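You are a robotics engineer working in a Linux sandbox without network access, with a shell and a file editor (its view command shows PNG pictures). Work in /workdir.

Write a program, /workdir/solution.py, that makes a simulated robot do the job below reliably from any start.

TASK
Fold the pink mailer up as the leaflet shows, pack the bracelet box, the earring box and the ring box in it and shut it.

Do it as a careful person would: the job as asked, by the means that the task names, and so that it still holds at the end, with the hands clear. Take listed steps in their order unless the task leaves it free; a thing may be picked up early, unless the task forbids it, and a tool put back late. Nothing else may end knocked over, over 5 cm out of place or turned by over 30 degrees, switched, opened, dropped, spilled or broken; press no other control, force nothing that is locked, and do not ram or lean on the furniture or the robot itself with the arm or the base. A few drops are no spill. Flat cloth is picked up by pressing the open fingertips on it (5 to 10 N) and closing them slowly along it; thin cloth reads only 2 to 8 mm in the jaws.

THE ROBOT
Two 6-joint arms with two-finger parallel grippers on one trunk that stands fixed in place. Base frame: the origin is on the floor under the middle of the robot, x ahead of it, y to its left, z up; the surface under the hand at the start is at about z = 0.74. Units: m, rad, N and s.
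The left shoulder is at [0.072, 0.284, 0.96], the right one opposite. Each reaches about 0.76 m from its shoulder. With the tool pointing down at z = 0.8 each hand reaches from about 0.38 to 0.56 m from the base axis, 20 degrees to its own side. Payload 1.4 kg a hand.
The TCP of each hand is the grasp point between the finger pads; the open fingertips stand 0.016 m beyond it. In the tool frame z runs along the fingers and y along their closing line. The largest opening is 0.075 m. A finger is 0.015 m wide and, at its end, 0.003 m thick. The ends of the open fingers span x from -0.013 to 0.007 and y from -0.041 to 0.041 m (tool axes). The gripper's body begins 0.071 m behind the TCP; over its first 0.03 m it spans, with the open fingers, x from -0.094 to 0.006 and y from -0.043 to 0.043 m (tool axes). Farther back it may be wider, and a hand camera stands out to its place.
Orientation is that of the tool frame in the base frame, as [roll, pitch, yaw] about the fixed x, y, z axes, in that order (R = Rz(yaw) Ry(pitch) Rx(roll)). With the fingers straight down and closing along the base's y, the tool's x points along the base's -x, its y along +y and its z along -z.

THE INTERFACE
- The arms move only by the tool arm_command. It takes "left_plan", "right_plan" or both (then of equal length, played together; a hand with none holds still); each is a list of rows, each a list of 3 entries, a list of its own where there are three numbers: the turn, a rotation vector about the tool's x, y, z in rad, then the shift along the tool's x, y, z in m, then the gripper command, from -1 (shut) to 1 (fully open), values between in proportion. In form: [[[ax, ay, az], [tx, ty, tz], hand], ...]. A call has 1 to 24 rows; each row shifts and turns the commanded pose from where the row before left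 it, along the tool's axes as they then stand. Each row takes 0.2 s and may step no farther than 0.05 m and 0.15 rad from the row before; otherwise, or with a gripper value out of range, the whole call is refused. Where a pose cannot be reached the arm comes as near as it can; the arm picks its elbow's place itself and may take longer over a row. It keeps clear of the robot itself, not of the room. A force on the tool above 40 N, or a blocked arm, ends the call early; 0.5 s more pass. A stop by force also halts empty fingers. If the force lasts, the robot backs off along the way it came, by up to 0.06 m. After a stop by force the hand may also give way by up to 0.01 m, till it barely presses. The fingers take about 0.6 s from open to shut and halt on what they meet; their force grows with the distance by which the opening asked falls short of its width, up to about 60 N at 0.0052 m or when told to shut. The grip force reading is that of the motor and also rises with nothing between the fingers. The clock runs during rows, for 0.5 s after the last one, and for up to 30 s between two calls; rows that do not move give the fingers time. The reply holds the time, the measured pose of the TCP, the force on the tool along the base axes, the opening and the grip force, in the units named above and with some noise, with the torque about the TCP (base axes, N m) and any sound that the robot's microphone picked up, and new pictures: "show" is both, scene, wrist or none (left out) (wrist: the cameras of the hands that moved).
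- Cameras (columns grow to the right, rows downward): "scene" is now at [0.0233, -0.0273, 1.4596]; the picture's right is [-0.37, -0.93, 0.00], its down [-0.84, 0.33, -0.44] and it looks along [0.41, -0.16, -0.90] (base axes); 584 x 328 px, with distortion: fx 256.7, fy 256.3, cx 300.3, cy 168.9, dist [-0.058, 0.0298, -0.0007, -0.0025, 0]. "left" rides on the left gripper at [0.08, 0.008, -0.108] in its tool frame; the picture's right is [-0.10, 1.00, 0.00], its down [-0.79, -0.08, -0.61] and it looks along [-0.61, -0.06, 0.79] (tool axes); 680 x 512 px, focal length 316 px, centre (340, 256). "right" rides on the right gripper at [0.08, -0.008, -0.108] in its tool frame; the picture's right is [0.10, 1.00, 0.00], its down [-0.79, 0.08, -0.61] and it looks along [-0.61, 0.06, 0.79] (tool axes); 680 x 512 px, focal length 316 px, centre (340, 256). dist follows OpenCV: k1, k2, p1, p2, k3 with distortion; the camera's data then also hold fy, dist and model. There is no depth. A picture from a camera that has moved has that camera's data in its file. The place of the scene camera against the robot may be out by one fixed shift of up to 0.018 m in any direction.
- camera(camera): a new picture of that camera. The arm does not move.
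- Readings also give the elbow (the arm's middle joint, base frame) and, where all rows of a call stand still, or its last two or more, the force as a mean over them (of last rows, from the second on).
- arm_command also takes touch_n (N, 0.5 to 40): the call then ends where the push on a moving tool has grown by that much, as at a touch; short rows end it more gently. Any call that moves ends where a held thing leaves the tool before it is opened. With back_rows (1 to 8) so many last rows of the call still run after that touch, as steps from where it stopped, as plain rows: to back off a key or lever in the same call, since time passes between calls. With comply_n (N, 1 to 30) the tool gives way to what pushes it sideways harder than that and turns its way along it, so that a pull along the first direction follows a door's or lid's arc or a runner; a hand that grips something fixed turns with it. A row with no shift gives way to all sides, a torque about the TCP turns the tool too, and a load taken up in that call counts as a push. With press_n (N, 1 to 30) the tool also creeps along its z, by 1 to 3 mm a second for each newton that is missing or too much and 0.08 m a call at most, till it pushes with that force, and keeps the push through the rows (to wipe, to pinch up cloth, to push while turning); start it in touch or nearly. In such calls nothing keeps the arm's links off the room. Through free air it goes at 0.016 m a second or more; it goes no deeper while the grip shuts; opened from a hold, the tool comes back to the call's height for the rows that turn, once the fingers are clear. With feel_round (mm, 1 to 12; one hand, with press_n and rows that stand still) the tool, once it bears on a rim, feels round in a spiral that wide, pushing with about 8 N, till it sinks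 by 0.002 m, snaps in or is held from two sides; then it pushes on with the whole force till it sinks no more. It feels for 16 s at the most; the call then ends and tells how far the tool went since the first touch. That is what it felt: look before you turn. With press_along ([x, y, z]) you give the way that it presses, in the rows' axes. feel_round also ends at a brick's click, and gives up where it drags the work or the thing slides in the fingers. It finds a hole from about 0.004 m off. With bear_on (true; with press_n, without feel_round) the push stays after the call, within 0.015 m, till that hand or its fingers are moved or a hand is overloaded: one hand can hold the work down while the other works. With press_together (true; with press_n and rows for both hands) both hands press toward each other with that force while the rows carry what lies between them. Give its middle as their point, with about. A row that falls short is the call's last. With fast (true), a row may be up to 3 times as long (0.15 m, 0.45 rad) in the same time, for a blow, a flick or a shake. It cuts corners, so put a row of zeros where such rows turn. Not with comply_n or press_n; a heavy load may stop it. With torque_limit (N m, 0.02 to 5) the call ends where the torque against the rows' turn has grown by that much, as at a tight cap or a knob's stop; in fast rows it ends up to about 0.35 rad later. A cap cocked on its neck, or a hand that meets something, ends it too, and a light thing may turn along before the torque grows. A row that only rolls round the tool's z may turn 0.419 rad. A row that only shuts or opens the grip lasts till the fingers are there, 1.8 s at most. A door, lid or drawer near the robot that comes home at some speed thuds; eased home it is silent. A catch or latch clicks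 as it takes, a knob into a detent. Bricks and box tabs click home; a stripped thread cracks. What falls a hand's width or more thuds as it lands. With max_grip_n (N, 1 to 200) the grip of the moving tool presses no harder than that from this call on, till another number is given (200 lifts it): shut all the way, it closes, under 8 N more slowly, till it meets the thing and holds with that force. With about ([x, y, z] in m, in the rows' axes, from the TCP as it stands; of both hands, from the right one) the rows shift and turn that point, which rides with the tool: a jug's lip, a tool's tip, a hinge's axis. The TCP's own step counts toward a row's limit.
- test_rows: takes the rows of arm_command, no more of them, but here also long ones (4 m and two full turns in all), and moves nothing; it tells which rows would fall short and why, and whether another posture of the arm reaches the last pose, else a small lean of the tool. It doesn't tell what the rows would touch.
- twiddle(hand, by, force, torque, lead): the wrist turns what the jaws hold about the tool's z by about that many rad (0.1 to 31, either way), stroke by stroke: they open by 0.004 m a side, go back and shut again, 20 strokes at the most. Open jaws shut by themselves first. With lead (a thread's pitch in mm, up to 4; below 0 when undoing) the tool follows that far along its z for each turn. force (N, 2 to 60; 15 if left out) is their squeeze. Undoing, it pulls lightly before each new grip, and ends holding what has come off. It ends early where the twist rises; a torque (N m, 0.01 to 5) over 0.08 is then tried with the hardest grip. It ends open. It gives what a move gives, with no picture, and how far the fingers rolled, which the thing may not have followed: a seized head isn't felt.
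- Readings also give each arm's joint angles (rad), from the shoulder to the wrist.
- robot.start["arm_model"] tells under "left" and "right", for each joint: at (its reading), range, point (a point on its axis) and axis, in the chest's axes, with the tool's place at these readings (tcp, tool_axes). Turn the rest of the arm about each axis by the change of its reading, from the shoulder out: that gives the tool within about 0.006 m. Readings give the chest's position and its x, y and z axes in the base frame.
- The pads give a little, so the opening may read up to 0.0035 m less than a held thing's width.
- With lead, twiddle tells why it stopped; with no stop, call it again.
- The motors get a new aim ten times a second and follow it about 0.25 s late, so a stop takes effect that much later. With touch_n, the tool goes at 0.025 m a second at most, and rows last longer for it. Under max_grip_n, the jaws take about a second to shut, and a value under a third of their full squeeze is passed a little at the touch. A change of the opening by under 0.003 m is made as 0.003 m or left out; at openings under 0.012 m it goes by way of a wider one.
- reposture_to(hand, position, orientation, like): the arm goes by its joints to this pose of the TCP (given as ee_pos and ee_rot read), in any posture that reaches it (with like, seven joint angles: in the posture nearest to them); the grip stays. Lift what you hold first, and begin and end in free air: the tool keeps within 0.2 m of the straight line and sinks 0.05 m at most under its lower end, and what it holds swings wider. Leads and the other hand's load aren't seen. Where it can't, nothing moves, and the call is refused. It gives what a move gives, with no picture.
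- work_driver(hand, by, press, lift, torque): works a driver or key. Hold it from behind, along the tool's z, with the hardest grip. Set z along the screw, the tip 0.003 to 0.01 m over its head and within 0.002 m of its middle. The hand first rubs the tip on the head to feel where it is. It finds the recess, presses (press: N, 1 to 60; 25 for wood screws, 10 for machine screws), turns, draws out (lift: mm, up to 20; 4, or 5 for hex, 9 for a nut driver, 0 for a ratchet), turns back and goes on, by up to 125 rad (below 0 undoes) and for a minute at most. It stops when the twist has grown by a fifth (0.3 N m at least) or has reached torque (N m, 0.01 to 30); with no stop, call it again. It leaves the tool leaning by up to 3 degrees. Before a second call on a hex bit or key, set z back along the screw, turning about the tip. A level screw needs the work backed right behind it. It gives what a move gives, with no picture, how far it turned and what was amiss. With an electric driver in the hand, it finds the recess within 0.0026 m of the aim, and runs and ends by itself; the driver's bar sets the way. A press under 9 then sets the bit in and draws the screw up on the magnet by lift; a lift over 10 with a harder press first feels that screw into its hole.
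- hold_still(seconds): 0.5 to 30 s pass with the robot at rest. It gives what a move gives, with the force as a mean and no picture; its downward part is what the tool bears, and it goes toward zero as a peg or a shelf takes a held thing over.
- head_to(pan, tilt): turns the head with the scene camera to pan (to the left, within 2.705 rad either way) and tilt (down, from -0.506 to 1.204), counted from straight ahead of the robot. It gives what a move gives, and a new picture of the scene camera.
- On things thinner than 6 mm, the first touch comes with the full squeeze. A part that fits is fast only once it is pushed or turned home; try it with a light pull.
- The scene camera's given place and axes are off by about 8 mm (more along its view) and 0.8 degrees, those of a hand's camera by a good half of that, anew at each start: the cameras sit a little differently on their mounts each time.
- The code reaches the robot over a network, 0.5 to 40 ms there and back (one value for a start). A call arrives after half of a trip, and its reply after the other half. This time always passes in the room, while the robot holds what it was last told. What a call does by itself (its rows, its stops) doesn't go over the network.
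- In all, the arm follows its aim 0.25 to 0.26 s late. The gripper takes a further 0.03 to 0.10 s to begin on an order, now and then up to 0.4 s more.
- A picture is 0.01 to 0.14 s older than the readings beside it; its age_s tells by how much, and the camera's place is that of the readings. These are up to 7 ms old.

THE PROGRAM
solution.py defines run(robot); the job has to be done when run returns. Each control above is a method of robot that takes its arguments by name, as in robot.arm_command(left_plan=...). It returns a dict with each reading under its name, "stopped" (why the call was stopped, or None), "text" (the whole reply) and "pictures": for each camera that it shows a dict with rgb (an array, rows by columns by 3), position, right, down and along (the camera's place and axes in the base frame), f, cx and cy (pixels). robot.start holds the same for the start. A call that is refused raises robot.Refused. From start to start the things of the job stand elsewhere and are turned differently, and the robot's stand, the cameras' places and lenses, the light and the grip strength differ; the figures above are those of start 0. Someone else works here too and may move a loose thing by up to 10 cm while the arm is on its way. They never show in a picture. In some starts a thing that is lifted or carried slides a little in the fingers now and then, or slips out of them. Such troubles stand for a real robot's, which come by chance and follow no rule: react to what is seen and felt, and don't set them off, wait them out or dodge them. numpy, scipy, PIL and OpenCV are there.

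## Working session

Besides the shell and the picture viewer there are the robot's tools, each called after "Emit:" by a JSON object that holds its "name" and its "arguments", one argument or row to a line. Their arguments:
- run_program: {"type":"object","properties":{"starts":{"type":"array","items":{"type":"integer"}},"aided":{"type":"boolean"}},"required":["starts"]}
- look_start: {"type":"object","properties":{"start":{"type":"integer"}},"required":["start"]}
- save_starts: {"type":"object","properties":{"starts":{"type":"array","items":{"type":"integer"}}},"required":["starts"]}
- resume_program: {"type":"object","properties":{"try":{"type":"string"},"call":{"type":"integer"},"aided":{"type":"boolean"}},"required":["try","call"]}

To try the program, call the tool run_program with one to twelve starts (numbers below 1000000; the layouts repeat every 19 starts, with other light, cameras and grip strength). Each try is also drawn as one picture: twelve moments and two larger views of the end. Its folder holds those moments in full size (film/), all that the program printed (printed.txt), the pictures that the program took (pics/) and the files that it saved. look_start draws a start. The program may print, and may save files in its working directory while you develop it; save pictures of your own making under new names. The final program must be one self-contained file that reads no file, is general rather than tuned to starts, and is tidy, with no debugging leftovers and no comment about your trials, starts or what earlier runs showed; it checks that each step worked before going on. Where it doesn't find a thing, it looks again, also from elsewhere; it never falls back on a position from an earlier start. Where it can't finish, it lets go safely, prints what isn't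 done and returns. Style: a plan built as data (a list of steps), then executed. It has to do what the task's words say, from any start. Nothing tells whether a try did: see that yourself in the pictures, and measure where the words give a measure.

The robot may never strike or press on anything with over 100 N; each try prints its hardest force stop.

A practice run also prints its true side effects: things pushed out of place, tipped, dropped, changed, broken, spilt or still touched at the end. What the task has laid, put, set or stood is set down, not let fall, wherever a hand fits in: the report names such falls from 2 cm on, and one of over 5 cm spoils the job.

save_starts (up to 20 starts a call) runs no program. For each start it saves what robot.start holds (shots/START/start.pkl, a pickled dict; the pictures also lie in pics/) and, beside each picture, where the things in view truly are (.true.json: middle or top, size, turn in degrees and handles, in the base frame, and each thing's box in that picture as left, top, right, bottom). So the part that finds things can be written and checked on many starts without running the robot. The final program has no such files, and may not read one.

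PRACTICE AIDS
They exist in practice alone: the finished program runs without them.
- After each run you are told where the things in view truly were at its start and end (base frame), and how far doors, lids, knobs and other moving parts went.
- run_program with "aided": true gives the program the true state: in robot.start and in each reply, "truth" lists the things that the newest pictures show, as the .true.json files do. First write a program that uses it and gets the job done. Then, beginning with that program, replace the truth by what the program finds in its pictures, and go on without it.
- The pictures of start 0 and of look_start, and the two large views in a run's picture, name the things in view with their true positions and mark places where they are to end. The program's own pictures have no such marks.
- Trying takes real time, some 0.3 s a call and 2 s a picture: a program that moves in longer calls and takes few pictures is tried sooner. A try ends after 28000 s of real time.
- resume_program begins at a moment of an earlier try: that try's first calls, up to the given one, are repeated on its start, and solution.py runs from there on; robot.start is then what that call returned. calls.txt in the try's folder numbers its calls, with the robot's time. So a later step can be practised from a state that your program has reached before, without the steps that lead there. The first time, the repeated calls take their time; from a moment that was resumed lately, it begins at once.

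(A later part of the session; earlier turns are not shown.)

```bash
cd /workdir/dev; awk 'length>120{print FILENAME": "FNR}' ../src/*.py; (./h_local.py state="'ears'" first=10 last=11 verbose=1 rest="{'right outer wall':50,'right wall top':39,'right inner wall':70,'left outer wall':48,'left wall top':52,'left inner wall':42}" snap="('roll',)" > /tmp/o1.txt 2>&1 & ./h_local.py state="'ears'" first=10 last=10 mailer="(360,-20,-8)" rest="{'right outer wall':50,'right wall top':39,'right inner wall':70}" > /tmp/o2.txt 2>&1; wait); cut -c1-330 /tmp/o1.txt | sed 's/Lbe=.. Lfe=.. //; s/Rw=.. //'; cat /tmp/o2.txt
```

```text
    stand_by l(-8,216,150) F(2,0,0) w-0 r(-8,-216,150) F(2,0,1) w-0 Li=42 Lo=48 Lt=52 Rbe=85 Rfe=85 Ri=70 Ro=50 Rt=39 b=78 f=83 lid=-15 
    look_at r(19,-298,105) F(4,1,0) w65 Li=42 Lo=48 Lt=52 Rbe=85 Rfe=85 Ri=70 Ro=50 Rt=39 b=78 f=83 lid=-15 
    look_at r(19,-298,41) F(-1,0,1) w65 Li=42 Lo=48 Lt=52 Rbe=85 Rfe=85 Ri=70 Ro=50 Rt=39 b=78 f=83 lid=-15 
    pick_up r(19,-298,6) F(0,0,2) w65 Li=42 Lo=48 Lt=52 Rbe=85 Rfe=85 Ri=70 Ro=50 Rt=39 b=78 f=83 lid=-15 
    pick_up r(20,-298,6) F(0,0,2) w45 Li=42 Lo=48 Lt=52 Rbe=85 Rfe=85 Ri=70 Ro=50 Rt=39 b=78 f=83 lid=-15 Rm0~box0:3 Rm1~box0:3 Rp0~box0:7 Rp1~box0:4
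    move_box r(15,-416,33) F(-4,1,1) w45 Li=42 Lo=48 Lt=52 Rbe=85 Rfe=85 Ri=70 Ro=50 Rt=39 b=77 f=83 lid=-15 Rm0~box0:4 Rm1~box0:3 Rp0~box0:5 Rp1~box0:4
    move_box r(14,-415,32) F(-3,1,1) w45 Li=42 Lo=48 Lt=52 Rbe=85 Rfe=85 Ri=70 Ro=50 Rt=39 b=77 f=83 lid=-15 Rm0~box0:4 Rm1~box0:3 Rp0~box0:5 Rp1~box0:4
    move_box r(15,-416,18) F(0,0,2) w45 Li=42 Lo=48 Lt=52 Rbe=85 Rfe=85 Ri=70 Ro=50 Rt=39 b=77 f=83 lid=-15 Rm0~box0:4 Rm1~box0:3 Rp0~box0:5 Rp1~box0:4
    move_box r(15,-416,10) F(0,0,2) w45 Li=42 Lo=48 Lt=52 Rbe=85 Rfe=85 Ri=70 Ro=50 Rt=39 b=77 f=83 lid=-15 Rm0~box0:4 Rm1~box0:3 Rp0~box0:5 Rp1~box0:4
    move_box r(16,-416,8) F(0,0,2) w45 Li=42 Lo=48 Lt=52 Rbe=85 Rfe=85 Ri=70 Ro=50 Rt=39 b=77 f=83 lid=-15 Rm0~box0:4 Rm1~box0:3 Rp0~box0:5 Rp1~box0:4
    move_box r(16,-416,6) F(-1,0,3) w45 Li=42 Lo=48 Lt=52 Rbe=85 Rfe=85 Ri=70 Ro=50 Rt=39 b=77 f=83 lid=-15 Rm0~box0:4 Rm1~box0:3 Rp0~box0:5 Rp1~box0:4
    move_box r(14,-415,34) F(0,0,-2) w52 Li=42 Lo=48 Lt=52 Rbe=85 Rfe=85 Ri=70 Ro=50 Rt=39 b=77 f=83 lid=-15 
    look_at r(16,-416,95) F(0,0,0) w52 Li=42 Lo=48 Lt=52 Rbe=85 Rfe=85 Ri=70 Ro=50 Rt=39 b=77 f=83 lid=-15 
    stand_by l(-11,214,148) F(1,-1,-2) w-0 r(-10,-216,150) F(-4,0,0) w-0 Li=42 Lo=48 Lt=52 Rbe=85 Rfe=85 Ri=70 Ro=50 Rt=39 b=77 f=83 lid=-15 
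    look_at r(-81,-262,106) F(-1,-1,1) w75 Li=42 Lo=48 Lt=52 Rbe=85 Rfe=85 Ri=70 Ro=50 Rt=39 b=77 f=83 lid=-15 
    look_at r(-81,-262,41) F(0,-1,1) w75 Li=42 Lo=48 Lt=52 Rbe=85 Rfe=85 Ri=70 Ro=50 Rt=39 b=77 f=83 lid=-15 
    pick_up r(-81,-262,7) F(0,-1,2) w75 Li=42 Lo=48 Lt=52 Rbe=85 Rfe=85 Ri=70 Ro=50 Rt=39 b=77 f=83 lid=-15 
    pick_up r(-81,-262,6) F(0,-1,2) w55 Li=42 Lo=48 Lt=52 Rbe=85 Rfe=85 Ri=70 Ro=50 Rt=39 b=77 f=83 lid=-15 Rm0~box1:7 Rm1~box1:5 Rp0~box1:11 Rp1~box1:11
    move_box r(-105,-279,33) F(3,1,-2) w55 Li=42 Lo=48 Lt=52 Rbe=85 Rfe=85 Ri=70 Ro=50 Rt=39 b=77 f=83 lid=-15 Rm0~box1:4 Rm1~box1:4 Rp0~box1:3 Rp1~box1:2
    move_box r(-104,-279,32) F(0,1,2) w55 Li=42 Lo=48 Lt=52 Rbe=85 Rfe=85 Ri=70 Ro=50 Rt=39 b=77 f=83 lid=-15 Rm0~box1:4 Rm1~box1:4 Rp0~box1:3 Rp1~box1:2
    move_box r(-104,-279,18) F(0,1,2) w55 Li=42 Lo=48 Lt=52 Rbe=85 Rfe=85 Ri=70 Ro=50 Rt=39 b=77 f=83 lid=-15 Rm0~box1:4 Rm1~box1:4 Rp0~box1:3 Rp1~box1:2
    move_box r(-104,-279,10) F(0,1,2) w55 Li=42 Lo=48 Lt=52 Rbe=85 Rfe=85 Ri=70 Ro=50 Rt=39 b=77 f=83 lid=-15 Rm0~box1:4 Rm1~box1:4 Rp0~box1:3 Rp1~box1:2
    move_box r(-103,-279,8) F(0,1,2) w55 Li=42 Lo=48 Lt=52 Rbe=85 Rfe=85 Ri=70 Ro=50 Rt=39 b=76 f=83 lid=-15 Rm0~box1:4 Rm1~box1:4 Rp0~box1:3 Rp1~box1:2
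    move_box r(-103,-279,6) F(-1,1,4) w55 Li=42 Lo=48 Lt=52 Rbe=85 Rfe=85 Ri=70 Ro=50 Rt=39 b=76 f=83 lid=-15 Rm0~box1:4 Rm1~box1:4 Rp0~box1:3 Rp1~box1:2
    move_box r(-106,-279,35) F(0,1,-2) w62 Li=42 Lo=48 Lt=52 Rbe=85 Rfe=85 Ri=70 Ro=50 Rt=39 b=76 f=83 lid=-15 
    look_at r(-105,-279,95) F(0,1,-1) w62 Li=42 Lo=48 Lt=52 Rbe=85 Rfe=85 Ri=70 Ro=50 Rt=39 b=76 f=83 lid=-15 
    stand_by l(-11,214,148) F(1,-1,-2) w-0 r(-10,-215,150) F(5,0,0) w-0 Li=42 Lo=48 Lt=52 Rbe=85 Rfe=85 Ri=70 Ro=50 Rt=39 b=76 f=83 lid=-15 
    look_at l(-5,359,105) F(4,0,0) w60 Li=42 Lo=48 Lt=52 Rbe=85 Rfe=85 Ri=70 Ro=50 Rt=39 b=76 f=83 lid=-15 
    look_at l(-5,359,41) F(-1,-1,1) w60 Li=42 Lo=48 Lt=52 Rbe=85 Rfe=85 Ri=70 Ro=50 Rt=39 b=76 f=83 lid=-15 
    pick_up l(-4,359,6) F(0,-1,2) w60 Li=42 Lo=48 Lt=52 Rbe=85 Rfe=85 Ri=70 Ro=50 Rt=39 b=76 f=83 lid=-15 
    pick_up l(-4,359,6) F(0,-1,2) w40 Li=42 Lo=48 Lt=52 Rbe=85 Rfe=85 Ri=70 Ro=50 Rt=39 b=76 f=83 lid=-15 Lm0~box2:7 Lm1~box2:7 Lp0~box2:6 Lp1~box2:5
    move_box l(-76,366,33) F(3,2,-2) w40 Li=42 Lo=48 Lt=52 Rbe=85 Rfe=85 Ri=70 Ro=50 Rt=39 b=76 f=83 lid=-15 Lm0~box2:3 Lm1~box2:3 Lp0~box2:5 Lp1~box2:4
    move_box l(-74,366,32) F(-1,1,3) w40 Li=42 Lo=48 Lt=52 Rbe=85 Rfe=85 Ri=70 Ro=50 Rt=39 b=76 f=83 lid=-15 Lm0~box2:3 Lm1~box2:3 Lp0~box2:5 Lp1~box2:4
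    move_box l(-74,366,18) F(-1,1,3) w40 Li=42 Lo=48 Lt=52 Rbe=85 Rfe=85 Ri=70 Ro=50 Rt=39 b=76 f=83 lid=-15 Lm0~box2:3 Lm1~box2:3 Lp0~box2:5 Lp1~box2:4
    move_box l(-74,366,10) F(-1,1,3) w40 Li=42 Lo=48 Lt=52 Rbe=85 Rfe=85 Ri=70 Ro=50 Rt=39 b=76 f=83 lid=-15 Lm0~box2:3 Lm1~box2:3 Lp0~box2:5 Lp1~box2:4
    move_box l(-74,366,8) F(-1,1,3) w40 Li=42 Lo=48 Lt=52 Rbe=85 Rfe=85 Ri=70 Ro=50 Rt=39 b=76 f=83 lid=-15 Lm0~box2:3 Lm1~box2:3 Lp0~box2:5 Lp1~box2:4
    move_box l(-74,366,6) F(-2,0,6) w40 Li=42 Lo=48 Lt=52 Rbe=85 Rfe=85 Ri=70 Ro=50 Rt=39 b=76 f=83 lid=-15 Lm0~box2:3 Lm1~box2:3 Lp0~box2:5 Lp1~box2:4
    move_box l(-76,366,34) F(1,1,-3) w47 Li=42 Lo=48 Lt=52 Rbe=85 Rfe=85 Ri=70 Ro=50 Rt=39 b=76 f=83 lid=-15 
    look_at l(-75,366,95) F(1,1,-1) w47 Li=42 Lo=48 Lt=52 Rbe=85 Rfe=85 Ri=70 Ro=50 Rt=39 b=76 f=83 lid=-15 
    stand_by l(-10,216,150) F(-4,0,0) w-0 r(-11,-214,148) F(1,1,-2) w-0 Li=42 Lo=48 Lt=52 Rbe=85 Rfe=85 Ri=70 Ro=50 Rt=39 b=76 f=83 lid=-15 
   3  59s move the boxes out of the way: M400,0,0 Li=42 Lo=48 Lt=52 Rbe=85 Rfe=85 Ri=70 Ro=50 Rt=39 b=76 f=83 lid=-15 Lm0~box2 Lm1~box2 Lp0~box2 Lp1~box2 Rm0~box0 Rm0~box1 Rm1~box0 Rm1~box1 Rp0~box0 Rp0~box1 Rp1~box0 Rp1~box1 416,-416,0 296,-279,90 327,366,-180
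    stand_by l(-10,215,149) F(1,0,-1) w-0 r(-10,-215,149) F(1,0,-1) w-0 Li=42 Lo=48 Lt=52 Rbe=85 Rfe=85 Ri=70 Ro=50 Rt=39 b=76 f=83 lid=-15 
    pinned l(-5,38,6) F(0,0,5) w-0 Li=54 Lo=44 Lt=61 Rbe=86 Rfe=85 Ri=70 Ro=48 Rt=39 b=78 f=82 lid=-13 Lbody~liw:2 Lm0~liw:4 Lp0~base:6 Lp0~liw:24 Lp2~liw:1 bw~liw:1 lbe~liw:42 lfe~low:1 rbe~row:1 riw~rlw:3
    bear l(-5,37,6) F(1,0,10) w-0 Li=54 Lo=44 Lt=62 Rbe=86 Rfe=85 Ri=70 Ro=48 Rt=39 b=78 f=82 lid=-13 Lbody~liw:1 Lp0~base:12 Lp2~liw:0
    stand_up r(11,-127,61) F(-2,-1,4) w66 Li=54 Lo=44 Lt=62 Rbe=86 Rfe=85 Ri=70 Ro=48 Rt=39 b=77 f=82 lid=-13 Lbody~liw:1 Lm0~base:0 Lp0~base:13 Lp2~liw:1
    stand_up r(6,-87,62) F(-3,-3,2) w66 Li=54 Lo=44 Lt=62 Rbe=86 Rfe=85 Ri=70 Ro=65 Rt=39 b=77 f=82 lid=-13 Lbody~liw:1 Lm0~base:1 Lp0~base:14 Lp2~liw:1 Rm0~row:1 Rm1~row:1
    pinned l(-9,53,95) F(0,-1,0) w-0 Li=43 Lo=44 Lt=53 Rbe=86 Rfe=85 Ri=70 Ro=56 Rt=39 b=76 f=82 lid=-13 Lbody~liw:1 Lp0~base:12 Rm0~row:1 Rm1~row:1
    back_wall_upright l(47,72,77) F(0,0,3) w-0 Li=51 Lo=39 Lt=58 Rbe=85 Rfe=85 Ri=70 Ro=56 Rt=39 b=76 f=82 lid=-13 Lp1~liw:1 Rm0~row:1
    back_wall_upright l(44,75,61) F(7,1,8) w-0 Li=60 Lo=29 Lt=66 Rbe=85 Rfe=85 Ri=70 Ro=51 Rt=39 b=77 f=83 lid=-13 Lp1~lbe:4 Lp1~liw:11 Rm0~row:1 Rm1~row:1 lfe~liw:9
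    bear l(34,74,57) F(1,1,11) w-0 Li=62 Lo=27 Lt=68 Lw=-9 Rbe=85 Rfe=85 Ri=70 Ro=53 Rt=39 b=87 f=83 lid=-16 Lbody~llw:1 Lm1~lbe:1 Lp1~lbe:8 Lp1~liw:7 Rm1~row:1 lfe~liw:5
    roll_over r(22,-83,43) F(-14,-6,24) w58 Li=62 Lo=27 Lt=69 Lw=-15 Rbe=87 Rfe=104 Ri=100 Ro=65 Rt=20 b=87 f=87 lid=-7 Lbody~llw:2 Lm1~lbe:10 Lp1~lbe:6 Lp1~liw:3 Rm0~row:8 Rm0~rwt:19 Rm1~row:7 Rm1~rwt:39 Rm2~rwt:32 Rp0~riw:32 Rp1~riw:35 lfe~liw:1 rbe~riw:8 rbe~row:1 rfe~riw:15
    roll_over r(33,-83,42) F(-13,-5,24) w58 Li=63 Lo=26 Lt=69 Lw=-15 Rbe=87 Rfe=86 Ri=94 Ro=65 Rt=26 b=88 f=87 lid=-6 Lbody~llw:2 Lm1~lbe:10 Lp1~liw:3 Rm0~row:4 Rm0~rwt:22 Rm1~row:4 Rm1~rwt:37 Rm2~rwt:24 Rp0~riw:28 Rp1~riw:30 lfe~liw:1 rbe~riw:14 rbe~row:1 rfe~riw:26 rfe~row:1
    roll_over r(9,-98,12) F(-3,-3,4) w55 Li=63 Lo=26 Lt=69 Lw=-15 Rbe=86 Rfe=86 Ri=70 Ro=50 Rt=42 b=89 f=86 lid=-7 Lbody~llw:2 Lm1~lbe:9 Lp1~liw:2 Rbody~riw:17 Rm1~row:3 Rm1~rwt:31 Rm2~row:3 Rm2~rwt:30 Rp2~riw:52 lfe~liw:1 rbe~row:1
    roll_over r(12,-98,13) F(-2,-2,4) w56 Li=63 Lo=26 Lt=69 Lw=-14 Rbe=86 Rfe=86 Ri=71 Ro=50 Rt=42 b=90 f=86 lid=-7 Lbody~llw:2 Lm1~lbe:9 Lp1~liw:2 Rbody~riw:17 Rm1~row:1 Rm1~rwt:29 Rm2~row:2 Rm2~rwt:30 Rp1~riw:25 Rp2~riw:46 lfe~liw:1 rbe~row:1
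    roll_over r(9,-98,11) F(-3,-3,4) w56 Li=63 Lo=26 Lt=70 Lw=-14 Rbe=86 Rfe=86 Ri=72 Ro=49 Rt=43 b=90 f=85 lid=-7 Lbody~llw:2 Lm1~lbe:9 Lp1~liw:2 Rbody~riw:15 Rm1~row:3 Rm1~rwt:29 Rm2~rwt:29 Rp2~riw:48 lfe~liw:1 rbe~row:1
    back_wall_upright l(39,74,139) F(0,-1,0) w-0 Li=43 Lo=37 Lt=53 Lw=-2 Rbe=86 Rfe=86 Ri=69 Ro=45 Rt=45 b=78 f=83 Lbody~llw:1 Lm1~lbe:8 Lp1~liw:2 Rbody~riw:17 Rm1~rwt:29 Rm2~rwt:28 Rp2~riw:43 lfe~liw:1
    latch r(23,-95,19) F(-2,-2,7) w52 Li=42 Lo=37 Lt=52 Lw=-2 Rbe=85 Rfe=75 Ri=67 Ro=37 Rt=49 b=75 f=83 Lbody~llw:7 Rbody~riw:25 Rm1~rwt:28 Rm2~rwt:28 Rp0~row:1 Rp2~rfe:5 Rp2~riw:41 rfe~row:1
    latch r(24,-96,18) F(-4,-4,27) w51 Li=42 Lo=37 Lt=52 Rbe=85 Rfe=74 Ri=59 Ro=37 Rt=56 b=75 f=81 Lbody~llw:2 Rbody~riw:25 Rm1~rwt:30 Rm2~rwt:30 Rp0~row:17 Rp2~rfe:7 Rp2~riw:30 rfe~row:1
    latch r(25,-97,18) F(-3,-4,25) w50 Li=42 Lo=37 Lt=52 Rbe=85 Rfe=74 Ri=57 Ro=37 Rt=57 b=74 f=80 Rbody~riw:22 Rm1~rwt:29 Rm2~rwt:29 Rp0~row:17 Rp2~rfe:1 Rp2~riw:25
    latch r(26,-98,16) F(-1,-3,23) w50 Li=42 Lo=37 Lt=52 Rbe=85 Rfe=74 Ri=57 Ro=38 Rt=57 b=74 f=80 Rbody~riw:22 Rm1~rwt:29 Rm2~rwt:26 Rp0~row:16 Rp2~rfe:1 Rp2~riw:21
    latch r(26,-99,15) F(2,-2,23) w50 Li=42 Lo=37 Lt=52 Rbe=85 Rfe=73 Ri=57 Ro=38 Rt=57 b=74 f=79 Rbody~riw:8 Rm1~rwt:17 Rm2~rwt:16 Rp0~row:16 Rp2~rfe:1 Rp2~riw:10
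    latch r(26,-99,15) F(2,-2,21) w49 Li=42 Lo=37 Lt=52 Rbe=85 Rfe=73 Ri=57 Ro=39 Rt=56 b=74 f=78 Rbody~riw:8 Rm1~rwt:16 Rm2~rwt:16 Rp0~row:14 Rp2~rfe:1 Rp2~riw:9
    latch r(26,-100,15) F(2,-2,22) w48 Li=42 Lo=37 Lt=52 Rbe=85 Rfe=73 Ri=53 Ro=40 Rt=58 b=74 f=77 Rbody~riw:21 Rm1~rwt:29 Rm2~rwt:28 Rp0~row:17 Rp2~rfe:1 Rp2~riw:20
    latch r(26,-101,14) F(2,-3,28) w46 Li=42 Lo=37 Lt=52 Rbe=85 Rfe=73 Ri=50 Ro=41 Rt=59 b=74 f=76 Rbody~riw:21 Rm1~rwt:28 Rm2~rwt:25 Rp0~row:21 Rp2~rfe:1 Rp2~riw:19
    latch r(26,-102,14) F(3,-3,27) w45 Li=42 Lo=37 Lt=52 Rbe=85 Rfe=73 Ri=48 Ro=43 Rt=59 b=74 f=75 Rbody~fw:2 Rbody~riw:20 Rm1~rwt:28 Rm2~rwt:24 Rp0~row:21 Rp2~rfe:2 Rp2~riw:18
    latch r(26,-103,13) F(1,-3,26) w44 Li=42 Lo=37 Lt=52 Rbe=85 Rfe=73 Ri=47 Ro=44 Rt=59 b=74 f=73 Rbody~fw:2 Rbody~riw:20 Rm1~rwt:27 Rm2~rwt:24 Rp0~row:24 Rp2~rfe:2 Rp2~riw:17
    latch r(26,-103,14) F(-1,-4,28) w43 Li=42 Lo=37 Lt=52 Rbe=85 Rfe=73 Ri=46 Ro=44 Rt=59 b=74 f=73 Rbody~fw:1 Rbody~riw:10 Rm1~rwt:18 Rm2~rwt:14 Rp0~row:27 Rp2~rfe:1 Rp2~riw:11
    latch r(26,-103,14) F(-2,-4,24) w42 Li=42 Lo=37 Lt=52 Rbe=85 Rfe=73 Ri=45 Ro=45 Rt=59 b=74 f=73 Rbody~fw:1 Rbody~riw:13 Rm1~rwt:18 Rm2~rwt:14 Rp0~row:27 Rp2~rfe:1 Rp2~riw:13
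    latch r(26,-103,16) F(-4,-5,27) w40 Li=42 Lo=38 Lt=52 Rbe=85 Rfe=72 Ri=41 Ro=47 Rt=59 b=74 f=73 Rbody~riw:38 Rm0~rwt:17 Rm1~rwt:27 Rm2~rwt:22 Rp0~row:28 Rp2~rfe:2 Rp2~riw:26
    latch r(25,-102,17) F(-5,-5,30) w39 Li=42 Lo=38 Lt=52 Rbe=85 Rfe=71 Ri=40 Ro=48 Rt=58 b=74 f=73 Rbody~fw:1 Rbody~riw:40 Rm0~rwt:19 Rm1~rwt:26 Rm2~rwt:21 Rp0~row:30 Rp1~rfe:1 Rp2~rfe:1 Rp2~riw:25 rfe~row:1
    latch r(25,-102,17) F(-6,-5,29) w38 Li=42 Lo=38 Lt=52 Rbe=85 Rfe=71 Ri=39 Ro=49 Rt=58 b=74 f=72 Rbody~fw:1 Rbody~riw:41 Rm0~rwt:18 Rm1~rwt:26 Rm2~rwt:21 Rp0~rfe:1 Rp0~row:29 Rp1~rfe:1 Rp2~rfe:1 Rp2~riw:22 rfe~row:2
    latch r(25,-102,17) F(-6,-5,28) w38 Li=42 Lo=38 Lt=52 Rbe=85 Rfe=71 Ri=39 Ro=49 Rt=57 b=74 f=71 Rbody~riw:41 Rm0~rwt:15 Rm1~rwt:23 Rm2~rwt:18 Rp0~rfe:1 Rp0~row:28 Rp1~rfe:1 Rp2~rfe:1 Rp2~riw:20 rfe~row:3
    latch r(25,-101,17) F(-7,-5,28) w38 Li=42 Lo=38 Lt=52 Rbe=85 Rfe=71 Ri=38 Ro=49 Rt=57 b=74 f=71 Rbody~riw:17 Rm0~rwt:8 Rm1~rwt:19 Rm2~rwt:14 Rp0~row:24 Rp1~rfe:1 Rp2~rfe:1 Rp2~riw:11 rfe~row:1
    latch r(26,-101,18) F(-6,-5,22) w38 Li=42 Lo=38 Lt=52 Rbe=85 Rfe=71 Ri=38 Ro=49 Rt=57 b=74 f=71 Rbody~riw:15 Rm0~rwt:6 Rm1~rwt:18 Rm2~rwt:14 Rp0~row:24 Rp1~rfe:1 Rp2~rfe:1 Rp2~riw:11 rfe~row:2
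    latch r(26,-101,19) F(-8,-6,25) w36 Li=42 Lo=38 Lt=52 Rbe=85 Rfe=70 Ri=36 Ro=51 Rt=56 b=74 f=69 Rbody~riw:42 Rm0~rwt:16 Rm1~riw:2 Rm1~rwt:25 Rm2~rwt:20 Rp0~rfe:3 Rp0~row:23 Rp1~rfe:3 Rp2~rfe:1 Rp2~riw:22 rfe~row:5
    latch r(26,-100,19) F(-9,-6,29) w35 Li=42 Lo=38 Lt=52 Rbe=85 Rfe=70 Ri=35 Ro=51 Rt=55 b=74 f=68 Rbody~riw:43 Rm0~rwt:16 Rm1~riw:2 Rm1~rwt:23 Rm2~rwt:18 Rp0~rfe:3 Rp0~row:26 Rp1~rfe:3 Rp2~rfe:1 Rp2~riw:21 rfe~row:5
    latch r(26,-100,20) F(-9,-6,29) w34 Li=42 Lo=38 Lt=52 Rbe=85 Rfe=70 Ri=34 Ro=52 Rt=55 b=74 f=67 Rbody~riw:41 Rm0~rwt:14 Rm1~riw:2 Rm1~rwt:22 Rm2~rwt:17 Rp0~rfe:3 Rp0~row:27 Rp1~rfe:3 Rp2~rfe:1 Rp2~riw:16 rfe~row:6
    latch r(26,-100,20) F(-9,-6,27) w34 Li=42 Lo=38 Lt=52 Rbe=85 Rfe=69 Ri=34 Ro=52 Rt=54 b=74 f=66 Rbody~riw:40 Rm0~rwt:14 Rm1~riw:2 Rm1~rwt:21 Rm2~rwt:17 Rp0~rfe:3 Rp0~row:26 Rp1~rfe:3 Rp2~rfe:1 Rp2~riw:17 rfe~row:6
    latch r(27,-99,20) F(-9,-6,27) w34 Li=42 Lo=38 Lt=52 Rbe=85 Rfe=69 Ri=33 Ro=52 Rt=54 b=74 f=66 Rbody~riw:19 Rm0~rwt:8 Rm1~riw:0 Rm1~rwt:17 Rm2~rwt:13 Rp0~rfe:1 Rp0~row:23 Rp1~rfe:1 Rp2~rfe:1 Rp2~riw:9 rfe~row:3
    latch r(27,-99,21) F(-9,-5,22) w34 Li=42 Lo=38 Lt=52 Rbe=85 Rfe=69 Ri=33 Ro=52 Rt=54 b=74 f=65 Rbody~riw:18 Rm0~rwt:5 Rm1~riw:1 Rm1~rwt:17 Rm2~rwt:13 Rp0~rfe:2 Rp0~row:23 Rp1~rfe:2 Rp2~rfe:1 Rp2~riw:10 rfe~row:3
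    latch r(27,-98,22) F(-11,-6,26) w32 Li=42 Lo=38 Lt=52 Rbe=85 Rfe=69 Ri=31 Ro=54 Rt=52 b=74 f=63 Rbody~riw:45 Rm0~rwt:14 Rm1~riw:3 Rm1~rwt:20 Rm2~riw:1 Rm2~rwt:16 Rp0~rfe:4 Rp0~row:22 Rp1~rfe:4 Rp2~rfe:1 Rp2~riw:24 rfe~row:7
    latch r(28,-98,23) F(-12,-6,29) w30 Li=42 Lo=38 Lt=52 Rbe=85 Rfe=68 Ri=29 Ro=54 Rt=51 b=74 f=62 Rbody~riw:45 Rm0~rwt:15 Rm1~riw:3 Rm1~rwt:20 Rm2~riw:1 Rm2~rwt:15 Rp0~rfe:4 Rp0~row:24 Rp1~rfe:4 Rp2~rfe:1 Rp2~riw:24 rfe~row:8
    latch r(28,-97,24) F(-13,-7,30) w29 Li=42 Lo=38 Lt=52 Rbe=85 Rfe=68 Ri=27 Ro=55 Rt=49 b=74 f=60 Rbody~riw:45 Rm0~rwt:13 Rm1~riw:3 Rm1~rwt:19 Rm2~riw:1 Rm2~rwt:14 Rp0~rfe:4 Rp0~row:24 Rp1~rfe:4 Rp2~rfe:1 Rp2~riw:25 rfe~row:8
    latch r(29,-97,24) F(-12,-6,26) w29 Li=42 Lo=38 Lt=52 Rbe=85 Rfe=68 Ri=28 Ro=55 Rt=49 b=74 f=59 Rbody~riw:45 Rm0~rwt:14 Rm1~riw:4 Rm1~rwt:17 Rm2~riw:1 Rm2~rwt:13 Rp0~rfe:4 Rp0~row:23 Rp1~rfe:4 Rp2~rfe:1 Rp2~riw:24 rfe~row:8
    latch r(30,-96,24) F(-11,-6,27) w29 Li=42 Lo=38 Lt=52 Rbe=85 Rfe=68 Ri=27 Ro=55 Rt=49 b=74 f=59 Rbody~riw:15 Rm0~rwt:9 Rm1~riw:2 Rm1~rwt:14 Rm2~rwt:10 Rp0~rfe:2 Rp0~row:24 Rp1~rfe:2 Rp2~riw:5 rfe~row:4
    latch r(30,-96,25) F(-11,-6,22) w28 Li=42 Lo=38 Lt=52 Rbe=85 Rfe=68 Ri=27 Ro=55 Rt=48 b=74 f=59 Rbody~riw:16 Rm0~rwt:9 Rm1~riw:2 Rm1~rwt:13 Rm2~rwt:10 Rp0~rfe:2 Rp0~row:23 Rp1~rfe:2 Rp2~riw:7 rfe~row:5
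    latch r(31,-95,28) F(-14,-7,28) w25 Li=42 Lo=38 Lt=52 Rbe=85 Rfe=68 Ri=23 Ro=58 Rt=46 b=74 f=56 Rbody~riw:33 Rm0~rwt:17 Rm1~riw:5 Rm1~rwt:18 Rm2~riw:2 Rm2~rwt:13 Rp0~rfe:7 Rp0~row:22 Rp1~rfe:7 Rp2~rfe:2 Rp2~riw:14 rfe~row:13
    latch r(35,-89,37) F(-10,-5,16) w17 Li=42 Lo=38 Lt=52 Rbe=85 Rfe=74 Ri=14 Ro=69 Rt=35 b=74 f=49 Rbody~riw:42 Rm0~rwt:13 Rm1~riw:5 Rm1~rwt:14 Rm2~riw:5 Rm2~rwt:11 Rp0~rfe:15 Rp0~row:20 Rp1~rfe:22 Rp2~riw:34 rfe~row:28
    latch r(24,-103,122) F(1,2,-1) w75 Li=42 Lo=38 Lt=52 Rbe=85 Rfe=69 Ri=34 Ro=49 Rt=35 b=73 f=67 lid=2 Rbody~riw:2 Rm1~rwt:2 Rp2~rfe:5 rfe~row:3
  63  72s roll the right side wall over and latch it: M444,40,2 Li=42 Lo=38 Lt=52 Rbe=85 Rfe=69 Ri=34 Ro=49 Rt=35 b=73 f=67 lid=2
    stand_by l(-9,215,150) F(4,1,0) w-0 r(-10,-215,150) F(-4,1,0) w-0 Li=42 Lo=38 Lt=52 Rbe=85 Rfe=69 Ri=34 Ro=49 Rt=35 b=73 f=67 lid=2 
    slide_by_flap r(-1,-210,17) F(-1,1,0) w30 Li=42 Lo=38 Lt=52 Rbe=85 Rfe=69 Ri=34 Ro=49 Rt=35 b=73 f=67 lid=2 
    slide_by_flap r(2,-192,29) F(4,-1,-2) w30 Li=42 Lo=38 Lt=52 Rbe=85 Rfe=69 Ri=34 Ro=49 Rt=35 b=73 f=67 lid=2 
    slide_by_flap r(1,-192,29) F(3,-1,-1) w-0 Li=42 Lo=38 Lt=52 Rbe=85 Rfe=69 Ri=34 Ro=49 Rt=35 b=73 f=67 lid=2 
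    stand_by l(-34,216,149) F(0,0,0) w-0 Li=42 Lo=38 Lt=52 Rbe=85 Rfe=69 Ri=34 Ro=49 Rt=35 b=73 f=67 lid=2 
    tow r(-51,-228,29) F(4,-1,-2) w-0 Li=42 Lo=38 Lt=52 Rbe=85 Rfe=69 Ri=34 Ro=49 Rt=35 b=73 f=67 lid=2 
    slide_by_flap r(0,-213,77) F(0,0,-1) w30 Li=42 Lo=38 Lt=52 Rbe=85 Rfe=69 Ri=34 Ro=49 Rt=35 b=73 f=67 lid=2 
 139   9s slide the mailer into place: M444,40,2 Li=42 Lo=38 Lt=52 Rbe=85 Rfe=69 Ri=34 Ro=49 Rt=35 b=73 f=67 lid=2
    stand_by l(-11,214,149) F(1,-1,-2) w-0 r(-10,-215,149) F(1,0,-1) w-0 Li=42 Lo=38 Lt=52 Rbe=85 Rfe=69 Ri=34 Ro=49 Rt=35 b=73 f=67 lid=2 
    slide_by_flap r(-1,-210,17) F(-1,1,0) w30 Li=42 Lo=38 Lt=52 Rbe=85 Rfe=69 Ri=34 Ro=49 Rt=35 b=73 f=67 lid=2 
    slide_by_flap r(2,-192,29) F(4,-1,-2) w30 Li=42 Lo=38 Lt=52 Rbe=85 Rfe=69 Ri=34 Ro=49 Rt=35 b=73 f=67 lid=2 
    slide_by_flap r(1,-192,29) F(3,-1,-1) w-0 Li=42 Lo=38 Lt=52 Rbe=85 Rfe=69 Ri=34 Ro=49 Rt=35 b=73 f=67 lid=2 
    stand_by l(-34,216,149) F(0,0,0) w-0 Li=42 Lo=38 Lt=52 Rbe=85 Rfe=69 Ri=34 Ro=49 Rt=35 b=73 f=67 lid=2 
    tow r(-51,-228,29) F(4,-1,-2) w-0 Li=42 Lo=38 Lt=52 Rbe=85 Rfe=69 Ri=34 Ro=49 Rt=35 b=73 f=67 lid=2 
    slide_by_flap r(0,-213,77) F(0,0,-1) w30 Li=42 Lo=38 Lt=52 Rbe=85 Rfe=69 Ri=34 Ro=49 Rt=35 b=73 f=67 lid=2 
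 150   9s slide the mailer into place: M444,40,2 Li=42 Lo=38 Lt=52 Rbe=85 Rfe=69 Ri=34 Ro=49 Rt=35 b=73 f=67 lid=2
    stand_by l(-11,214,149) F(1,-1,-2) w-0 r(-10,-215,149) F(1,0,-1) w-0 Li=42 Lo=38 Lt=52 Rbe=85 Rfe=69 Ri=34 Ro=49 Rt=35 b=73 f=67 lid=2 
    slide_by_flap r(-1,-210,17) F(-1,1,0) w30 Li=42 Lo=38 Lt=52 Rbe=85 Rfe=69 Ri=34 Ro=49 Rt=35 b=73 f=68 lid=2 
    slide_by_flap r(2,-192,29) F(4,-1,-2) w30 Li=42 Lo=38 Lt=52 Rbe=85 Rfe=69 Ri=34 Ro=49 Rt=35 b=73 f=68 lid=2 
    slide_by_flap r(1,-192,29) F(3,-1,-1) w-0 Li=42 Lo=38 Lt=52 Rbe=85 Rfe=69 Ri=34 Ro=49 Rt=35 b=73 f=68 lid=2 
    stand_by l(-34,216,149) F(0,0,0) w-0 Li=42 Lo=38 Lt=52 Rbe=85 Rfe=69 Ri=34 Ro=49 Rt=35 b=73 f=68 lid=2 
    tow r(-51,-228,29) F(4,-1,-2) w-0 Li=42 Lo=38 Lt=52 Rbe=85 Rfe=69 Ri=34 Ro=49 Rt=35 b=73 f=68 lid=2 
    slide_by_flap r(0,-213,77) F(0,0,-1) w30 Li=42 Lo=38 Lt=52 Rbe=85 Rfe=69 Ri=34 Ro=49 Rt=35 b=73 f=68 lid=2 
 161   9s slide the mailer into place: M444,40,2 Li=42 Lo=38 Lt=52 Rbe=85 Rfe=69 Ri=34 Ro=49 Rt=35 b=73 f=68 lid=2
    stand_by l(-11,214,149) F(1,-1,-2) w-0 r(-10,-215,149) F(1,0,-1) w-0 Li=42 Lo=38 Lt=52 Rbe=85 Rfe=69 Ri=34 Ro=49 Rt=35 b=73 f=68 lid=2 
    pinned l(-5,136,2) F(0,1,2) w-0 Li=43 Lo=37 Lt=53 Rbe=85 Rfe=69 Ri=34 Ro=48 Rt=35 b=72 f=68 Lm0~liw:8 Lm1~liw:7 Lm2~liw:1
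    bear l(-5,136,2) F(3,0,10) w-0 Li=43 Lo=37 Lt=53 Rbe=85 Rfe=69 Ri=34 Ro=48 Rt=35 b=72 f=68 Lp0~table:11
    fold_front_ear r(-64,-103,36) F(-7,-2,8) w44 Li=42 Lo=38 Lt=53 Rbe=85 Rfe=69 Ri=34 Ro=47 Rt=35 b=71 f=32 Lm1~liw:5 Lm1~lwt:1 Lp0~table:13 Rm0~fw:37
    fold_front_ear r(-39,-98,42) F(0,-1,2) w-0 Li=42 Lo=38 Lt=53 Rbe=85 Rfe=69 Ri=34 Ro=47 Rt=35 b=71 f=60 Lm1~liw:4 Lm1~lwt:3 Lp0~table:12 Lp1~liw:2 Rm0~fw:15
    fold_front_ear r(-42,-68,34) F(2,1,1) w-0 Li=42 Lo=38 Lt=53 Rbe=85 Rfe=69 Ri=35 Ro=42 Rt=35 b=71 f=65 Lm1~liw:1 Lp0~table:13 Rm0~fw:3 Rm2~riw:0 Rp0~fw:1
    fold_front_ear r(-33,-91,33) F(5,3,-1) w-0 Li=42 Lo=38 Lt=53 Rbe=85 Rfe=69 Ri=35 Ro=42 Rt=35 b=71 f=65 Lp0~table:12 Rp0~fw:2
    fold_front_ear r(-35,-92,93) F(0,-1,0) w24 Li=42 Lo=38 Lt=53 Rbe=85 Rfe=69 Ri=35 Ro=42 Rt=35 b=71 f=65 Lp0~table:12
    pinned l(-4,145,94) F(0,-1,0) w-0 Li=42 Lo=38 Lt=53 Rbe=85 Rfe=69 Ri=35 Ro=42 Rt=35 b=71 f=65 Lp0~table:12
 172  29s fold the right front ear in: M462,13,8 Li=42 Lo=38 Lt=53 Rbe=85 Rfe=69 Ri=35 Ro=42 Rt=35 b=71 f=65
    stand_by l(-33,216,151) F(0,0,1) w-0 r(-34,-214,150) F(-5,0,0) w-0 Li=42 Lo=38 Lt=53 Rbe=85 Rfe=69 Ri=35 Ro=42 Rt=35 b=71 f=65 
    slide_by_flap r(-1,-211,17) F(-1,0,0) w30 Li=42 Lo=38 Lt=53 Rbe=85 Rfe=69 Ri=35 Ro=42 Rt=35 b=71 f=65 
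    slide_by_flap r(1,-192,29) F(7,-2,-1) w30 Li=42 Lo=38 Lt=53 Rbe=85 Rfe=69 Ri=35 Ro=42 Rt=35 b=71 f=65 
    slide_by_flap r(1,-192,29) F(5,-1,-1) w-0 Li=42 Lo=38 Lt=52 Rbe=85 Rfe=69 Ri=35 Ro=42 Rt=35 b=71 f=65 
    stand_by l(-52,221,150) F(2,1,1) w-0 Li=42 Lo=38 Lt=52 Rbe=85 Rfe=69 Ri=35 Ro=42 Rt=35 b=71 f=65 
    tow r(-89,-193,29) F(4,-1,-2) w-0 Li=42 Lo=38 Lt=52 Rbe=85 Rfe=69 Ri=35 Ro=42 Rt=35 b=71 f=65 
    slide_by_flap r(0,-212,77) F(0,0,-1) w30 Li=42 Lo=38 Lt=52 Rbe=85 Rfe=69 Ri=35 Ro=42 Rt=35 b=71 f=65 
 205  10s slide the mailer into place: M462,13,8 Li=42 Lo=38 Lt=52 Rbe=85 Rfe=69 Ri=35 Ro=42 Rt=35 b=71 f=65
    stand_by l(-10,215,150) F(-5,-1,0) w-0 r(-10,-215,149) F(1,0,-1) w-0 Li=42 Lo=38 Lt=52 Rbe=85 Rfe=69 Ri=35 Ro=42 Rt=35 b=71 f=65 
    slide_by_flap r(-1,-210,17) F(-1,1,0) w30 Li=42 Lo=38 Lt=52 Rbe=85 Rfe=69 Ri=35 Ro=42 Rt=35 b=71 f=65 
    slide_by_flap r(1,-192,29) F(7,-2,-1) w30 Li=42 Lo=38 Lt=52 Rbe=85 Rfe=69 Ri=35 Ro=42 Rt=35 b=71 f=65 
    slide_by_flap r(1,-192,29) F(5,-1,-1) w-0 Li=42 Lo=38 Lt=52 Rbe=85 Rfe=69 Ri=35 Ro=42 Rt=35 b=71 f=65 
    stand_by l(-52,220,150) F(4,0,0) w-0 Li=42 Lo=38 Lt=52 Rbe=85 Rfe=69 Ri=35 Ro=42 Rt=35 b=71 f=65 
    tow r(-89,-193,29) F(4,-1,-2) w-0 Li=42 Lo=38 Lt=52 Rbe=85 Rfe=69 Ri=35 Ro=42 Rt=35 b=71 f=65 
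    slide_by_flap r(0,-212,77) F(0,0,-1) w30 Li=42 Lo=38 Lt=52 Rbe=85 Rfe=69 Ri=35 Ro=42 Rt=35 b=71 f=66 
 216  10s slide the mailer into place: M462,13,8 Li=42 Lo=38 Lt=52 Rbe=85 Rfe=69 Ri=35 Ro=42 Rt=35 b=71 f=66
    stand_by l(-10,215,150) F(-5,-1,0) w-0 r(-10,-215,149) F(1,0,-1) w-0 Li=42 Lo=38 Lt=52 Rbe=85 Rfe=69 Ri=35 Ro=42 Rt=35 b=71 f=66 
    slide_by_flap r(-1,-210,17) F(-1,1,0) w30 Li=42 Lo=38 Lt=52 Rbe=85 Rfe=69 Ri=35 Ro=42 Rt=35 b=71 f=66 
    slide_by_flap r(1,-192,29) F(7,-2,-1) w30 Li=42 Lo=38 Lt=52 Rbe=85 Rfe=69 Ri=35 Ro=42 Rt=35 b=71 f=66 
    slide_by_flap r(1,-192,29) F(5,-1,-1) w-0 Li=42 Lo=38 Lt=52 Rbe=85 Rfe=69 Ri=35 Ro=42 Rt=35 b=71 f=66 
    stand_by l(-52,220,150) F(4,0,0) w-0 Li=42 Lo=38 Lt=52 Rbe=85 Rfe=69 Ri=35 Ro=42 Rt=35 b=71 f=66 
    tow r(-89,-193,29) F(4,-1,-2) w-0 Li=42 Lo=38 Lt=52 Rbe=85 Rfe=69 Ri=35 Ro=42 Rt=35 b=71 f=66 
    slide_by_flap r(0,-212,77) F(0,0,-1) w30 Li=42 Lo=38 Lt=52 Rbe=85 Rfe=69 Ri=35 Ro=42 Rt=35 b=71 f=66 
 228  10s slide the mailer into place: M462,13,8 Li=42 Lo=38 Lt=52 Rbe=85 Rfe=69 Ri=35 Ro=42 Rt=35 b=71 f=66
    stand_by l(-10,215,150) F(-5,-1,0) w-0 r(-10,-215,149) F(1,0,-1) w-0 Li=42 Lo=38 Lt=52 Rbe=85 Rfe=69 Ri=35 Ro=42 Rt=35 b=71 f=66 
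    slide_by_flap r(-1,-210,17) F(-1,1,0) w30 Li=42 Lo=38 Lt=52 Rbe=85 Rfe=69 Ri=35 Ro=42 Rt=35 b=71 f=66 
    slide_by_flap r(1,-192,29) F(7,-2,-1) w30 Li=42 Lo=38 Lt=52 Rbe=85 Rfe=69 Ri=35 Ro=42 Rt=35 b=71 f=66 
    slide_by_flap r(1,-192,29) F(5,-1,-1) w-0 Li=42 Lo=38 Lt=52 Rbe=85 Rfe=69 Ri=35 Ro=42 Rt=35 b=71 f=66 
    stand_by l(-52,220,150) F(4,0,0) w-0 Li=42 Lo=38 Lt=52 Rbe=85 Rfe=69 Ri=35 Ro=42 Rt=35 b=71 f=66 
    tow r(-89,-193,29) F(4,-1,-2) w-0 Li=42 Lo=38 Lt=52 Rbe=85 Rfe=69 Ri=35 Ro=42 Rt=35 b=71 f=66 
    slide_by_flap r(0,-212,77) F(0,0,-1) w30 Li=42 Lo=38 Lt=52 Rbe=85 Rfe=69 Ri=35 Ro=42 Rt=35 b=71 f=66 
 240  10s slide the mailer into place: M462,13,8 Li=42 Lo=38 Lt=52 Rbe=85 Rfe=69 Ri=35 Ro=42 Rt=35 b=71 f=66
    stand_by l(-10,215,150) F(-5,-1,0) w-0 r(-10,-215,149) F(1,0,-1) w-0 Li=42 Lo=38 Lt=52 Rbe=85 Rfe=69 Ri=35 Ro=42 Rt=35 b=71 f=66 
    slide_by_flap r(-1,-210,17) F(-1,1,0) w30 Li=42 Lo=38 Lt=52 Rbe=85 Rfe=69 Ri=35 Ro=42 Rt=35 b=71 f=66 
    slide_by_flap r(1,-192,29) F(7,-2,-1) w30 Li=42 Lo=38 Lt=52 Rbe=85 Rfe=69 Ri=35 Ro=42 Rt=35 b=71 f=66 
    slide_by_flap r(1,-192,29) F(5,-1,-1) w-0 Li=42 Lo=38 Lt=52 Rbe=85 Rfe=69 Ri=36 Ro=42 Rt=35 b=71 f=66 
    stand_by l(-52,220,150) F(4,0,0) w-0 Li=42 Lo=38 Lt=52 Rbe=85 Rfe=69 Ri=36 Ro=42 Rt=35 b=71 f=66 
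    tow r(-89,-193,29) F(4,-1,-2) w-0 Li=42 Lo=38 Lt=52 Rbe=85 Rfe=69 Ri=36 Ro=42 Rt=35 b=71 f=66 
    slide_by_flap r(0,-212,77) F(0,0,-1) w30 Li=42 Lo=38 Lt=52 Rbe=85 Rfe=69 Ri=36 Ro=42 Rt=35 b=71 f=66 
 251  10s slide the mailer into place: M462,13,8 Li=42 Lo=38 Lt=52 Rbe=85 Rfe=69 Ri=36 Ro=42 Rt=35 b=71 f=66
    stand_by l(-10,215,150) F(-5,-1,0) w-0 r(-10,-215,149) F(1,0,-1) w-0 Li=42 Lo=38 Lt=52 Rbe=85 Rfe=69 Ri=36 Ro=42 Rt=35 b=71 f=66 
    slide_by_flap r(-1,-210,17) F(-1,1,0) w30 Li=42 Lo=38 Lt=52 Rbe=85 Rfe=69 Ri=36 Ro=42 Rt=35 b=71 f=66 
    slide_by_flap r(1,-192,29) F(7,-2,-1) w30 Li=42 Lo=38 Lt=52 Rbe=85 Rfe=69 Ri=36 Ro=42 Rt=35 b=71 f=66 
    slide_by_flap r(1,-192,29) F(5,-1,-1) w-0 Li=42 Lo=38 Lt=52 Rbe=85 Rfe=69 Ri=36 Ro=42 Rt=35 b=71 f=66 
    stand_by l(-52,220,150) F(4,0,0) w-0 Li=42 Lo=38 Lt=52 Rbe=85 Rfe=69 Ri=36 Ro=42 Rt=35 b=71 f=66 
    tow r(-89,-193,29) F(4,-1,-2) w-0 Li=42 Lo=38 Lt=52 Rbe=85 Rfe=69 Ri=36 Ro=42 Rt=35 b=71 f=66 
    slide_by_flap r(0,-212,77) F(0,0,-1) w30 Li=42 Lo=38 Lt=52 Rbe=85 Rfe=69 Ri=36 Ro=42 Rt=35 b=71 f=66 
 263  10s slide the mailer into place: M462,13,8 Li=42 Lo=38 Lt=52 Rbe=85 Rfe=69 Ri=36 Ro=42 Rt=35 b=71 f=66
    stand_by l(-10,215,150) F(-5,-1,0) w-0 r(-10,-215,149) F(1,0,-1) w-0 Li=42 Lo=38 Lt=52 Rbe=85 Rfe=69 Ri=36 Ro=42 Rt=35 b=71 f=66 
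    slide_by_flap r(-1,-210,17) F(-1,1,0) w30 Li=42 Lo=38 Lt=52 Rbe=85 Rfe=69 Ri=36 Ro=42 Rt=35 b=71 f=66 
    slide_by_flap r(1,-192,29) F(7,-2,-1) w30 Li=42 Lo=38 Lt=52 Rbe=85 Rfe=69 Ri=36 Ro=42 Rt=35 b=71 f=66 
    slide_by_flap r(1,-192,29) F(5,-1,-1) w-0 Li=42 Lo=38 Lt=52 Rbe=85 Rfe=69 Ri=36 Ro=42 Rt=35 b=71 f=66 
    stand_by l(-52,220,150) F(4,0,0) w-0 Li=42 Lo=38 Lt=52 Rbe=85 Rfe=69 Ri=36 Ro=42 Rt=35 b=71 f=66 
    tow r(-89,-193,29) F(4,-1,-2) w-0 Li=42 Lo=38 Lt=52 Rbe=85 Rfe=69 Ri=36 Ro=42 Rt=35 b=71 f=66 
    slide_by_flap r(0,-212,77) F(0,0,-1) w30 Li=42 Lo=38 Lt=52 Rbe=85 Rfe=69 Ri=36 Ro=42 Rt=35 b=71 f=66 
 275  10s slide the mailer into place: M462,13,8 Li=42 Lo=38 Lt=52 Rbe=85 Rfe=69 Ri=36 Ro=42 Rt=35 b=71 f=66
    stand_by l(-10,215,150) F(-5,-1,0) w-0 r(-10,-215,149) F(1,0,-1) w-0 Li=42 Lo=38 Lt=52 Rbe=85 Rfe=69 Ri=36 Ro=42 Rt=35 b=71 f=66 
    slide_by_flap r(-1,-210,17) F(-1,1,0) w30 Li=42 Lo=38 Lt=52 Rbe=85 Rfe=69 Ri=36 Ro=42 Rt=35 b=71 f=66 
    slide_by_flap r(1,-192,29) F(7,-2,-1) w30 Li=42 Lo=38 Lt=52 Rbe=85 Rfe=69 Ri=36 Ro=42 Rt=35 b=71 f=66 
    slide_by_flap r(1,-192,29) F(5,-1,-1) w-0 Li=42 Lo=38 Lt=52 Rbe=85 Rfe=69 Ri=36 Ro=42 Rt=35 b=71 f=66 
    stand_by l(-52,220,150) F(4,0,0) w-0 Li=42 Lo=38 Lt=52 Rbe=85 Rfe=69 Ri=36 Ro=42 Rt=35 b=71 f=66 
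    tow r(-89,-193,29) F(4,-1,-2) w-0 Li=42 Lo=38 Lt=52 Rbe=85 Rfe=69 Ri=36 Ro=42 Rt=35 b=71 f=66 
    slide_by_flap r(0,-212,77) F(0,0,-1) w30 Li=42 Lo=38 Lt=52 Rbe=85 Rfe=69 Ri=36 Ro=42 Rt=35 b=71 f=66 
 286  10s slide the mailer into place: M462,13,8 Li=42 Lo=38 Lt=52 Rbe=85 Rfe=69 Ri=36 Ro=42 Rt=35 b=71 f=66
    stand_by l(-10,215,150) F(-5,-1,0) w-0 r(-10,-215,149) F(1,0,-1) w-0 Li=42 Lo=38 Lt=52 Rbe=85 Rfe=69 Ri=36 Ro=42 Rt=35 b=71 f=66 
STOPPED could not slide the mailer into place
end 298s real 82s
   3  58s move the boxes out of the way: M360,-20,-8 Lbe=85 Lfe=85 Li=20 Rbe=85 Rfe=85 Ri=70 Ro=50 Rt=39 Rw=18 b=76 f=83 lid=-15 Lm0~box2 Lm1~box2 Lp0~box2 Lp1~box2 Rm0~box0 Rm0~box1 Rm1~box0 Rm1~box1 Rp0~box0 Rp0~box1 Rp1~box0 Rp1~box1 415,-416,0 296,-279,90 327,366,-180
  62   9s slide the mailer into place: M393,-9,-2 Lbe=85 Lfe=85 Li=20 Rbe=85 Rfe=85 Ri=70 Ro=49 Rt=39 Rw=18 b=72 f=82 lid=-10
  74  73s roll the right side wall over and latch it: M441,24,-4 Lbe=81 Lfe=85 Li=20 Rbe=85 Rfe=69 Ri=41 Ro=48 Rt=38 Rw=17 b=74 f=67 lid=2
 151   9s slide the mailer into place: M406,-7,1 Lbe=81 Lfe=85 Li=20 Rbe=85 Rfe=69 Ri=42 Ro=47 Rt=38 Rw=17 b=70 f=69
 162  29s fold the right front ear in: M430,-9,9 Lbe=81 Lfe=85 Li=20 Rbe=74 Rfe=86 Ri=57 Ro=38 Rt=40 Rw=17 b=74 f=67
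 194  10s slide the mailer into place: M405,-9,1 Lbe=81 Lfe=85 Li=20 Rbe=74 Rfe=85 Ri=56 Ro=40 Rt=39 Rw=17 b=70 f=69
 205  74s roll the right side wall over and latch it: M414,55,7 Lbe=86 Lfe=84 Li=20 Rbe=69 Rfe=86 Ri=42 Ro=38 Rt=30 Rw=17 b=69 f=73
 283  10s slide the mailer into place: M403,-7,0 Lbe=85 Lfe=84 Li=20 Rbe=69 Rfe=85 Ri=42 Ro=40 Rt=31 Rw=17 b=70 f=73
 295  28s fold the right back ear in: M413,2,7 Lbe=85 Lfe=84 Li=20 Rbe=86 Rfe=86 Ri=43 Ro=49 Rt=32 Rw=17 b=71 f=73 lid=2
 327  73s roll the right side wall over and latch it: M411,65,15 Lbe=86 Lfe=84 Li=20 Rbe=69 Rfe=83 Ri=43 Ro=38 Rt=30 Rw=17 b=67 f=79
 404  11s slide the mailer into place: M404,-7,1 Lbe=85 Lfe=84 Li=20 Rbe=69 Rfe=83 Ri=43 Ro=40 Rt=31 Rw=17 b=71 f=79
 417  28s fold the right back ear in: M414,2,7 Lbe=85 Lfe=84 Li=20 Rbe=86 Rfe=86 Ri=43 Ro=49 Rt=32 Rw=17 b=71 f=79 lid=2
 449   9s slide the mailer into place: M404,-7,1 Lbe=85 Lfe=84 Li=20 Rbe=85 Rfe=85 Ri=43 Ro=48 Rt=32 Rw=17 b=71 f=79
 459  73s roll the right side wall over and latch it: M417,54,4 Lbe=86 Lfe=84 Li=19 Rbe=73 Rfe=86 Ri=44 Ro=33 Rt=36 Rw=16 b=70 f=73
 537   9s slide the mailer into place: M405,-7,1 Lbe=85 Lfe=84 Li=20 Rbe=73 Rfe=85 Ri=44 Ro=35 Rt=36 Rw=16 b=71 f=73
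 548  75s roll the right side wall over and latch it: M408,64,1 Lbe=86 Lfe=83 Li=20 Rbe=69 Rfe=86 Ri=53 Ro=23 Rt=33 Rw=16 b=68 f=79
 627  10s slide the mailer into place: M405,-7,1 Lbe=85 Lfe=83 Li=20 Rbe=69 Rfe=85 Ri=53 Ro=25 Rt=33 Rw=16 b=71 f=79
 638  28s fold the right back ear in: M408,-6,2 Lbe=85 Lfe=83 Li=20 Rbe=86 Rfe=86 Ri=56 Ro=10 Rt=40 Rw=16 b=68 f=78
 670  30s roll the right side wall over and latch it: M409,-5,2 Lbe=83 Lfe=83 Li=20 Lw=-15 Rbe=90 Rfe=90 Ri=59 Ro=11 Rt=43 Rw=16 b=90 f=78 lid=-10
Trying to roll the right side wall over and latch it: the right wall is not between the fingers
 712  29s roll the right side wall over and latch it: M411,-3,1 Lbe=83 Lfe=83 Li=20 Lw=-13 Rbe=90 Rfe=90 Ri=59 Ro=11 Rt=43 Rw=16 b=88 f=78 lid=-6
Trying to roll the right side wall over and latch it: the right wall is not between the fingers
 753  29s roll the right side wall over and latch it: M414,-1,0 Lbe=83 Lfe=83 Li=20 Lw=-13 Rbe=90 Rfe=90 Ri=59 Ro=11 Rt=43 Rw=16 b=88 f=78 lid=-6
Trying to roll the right side wall over and latch it: the right wall is not between the fingers
STOPPED could not roll the right side wall over and latch it
end 794s real 185s
```

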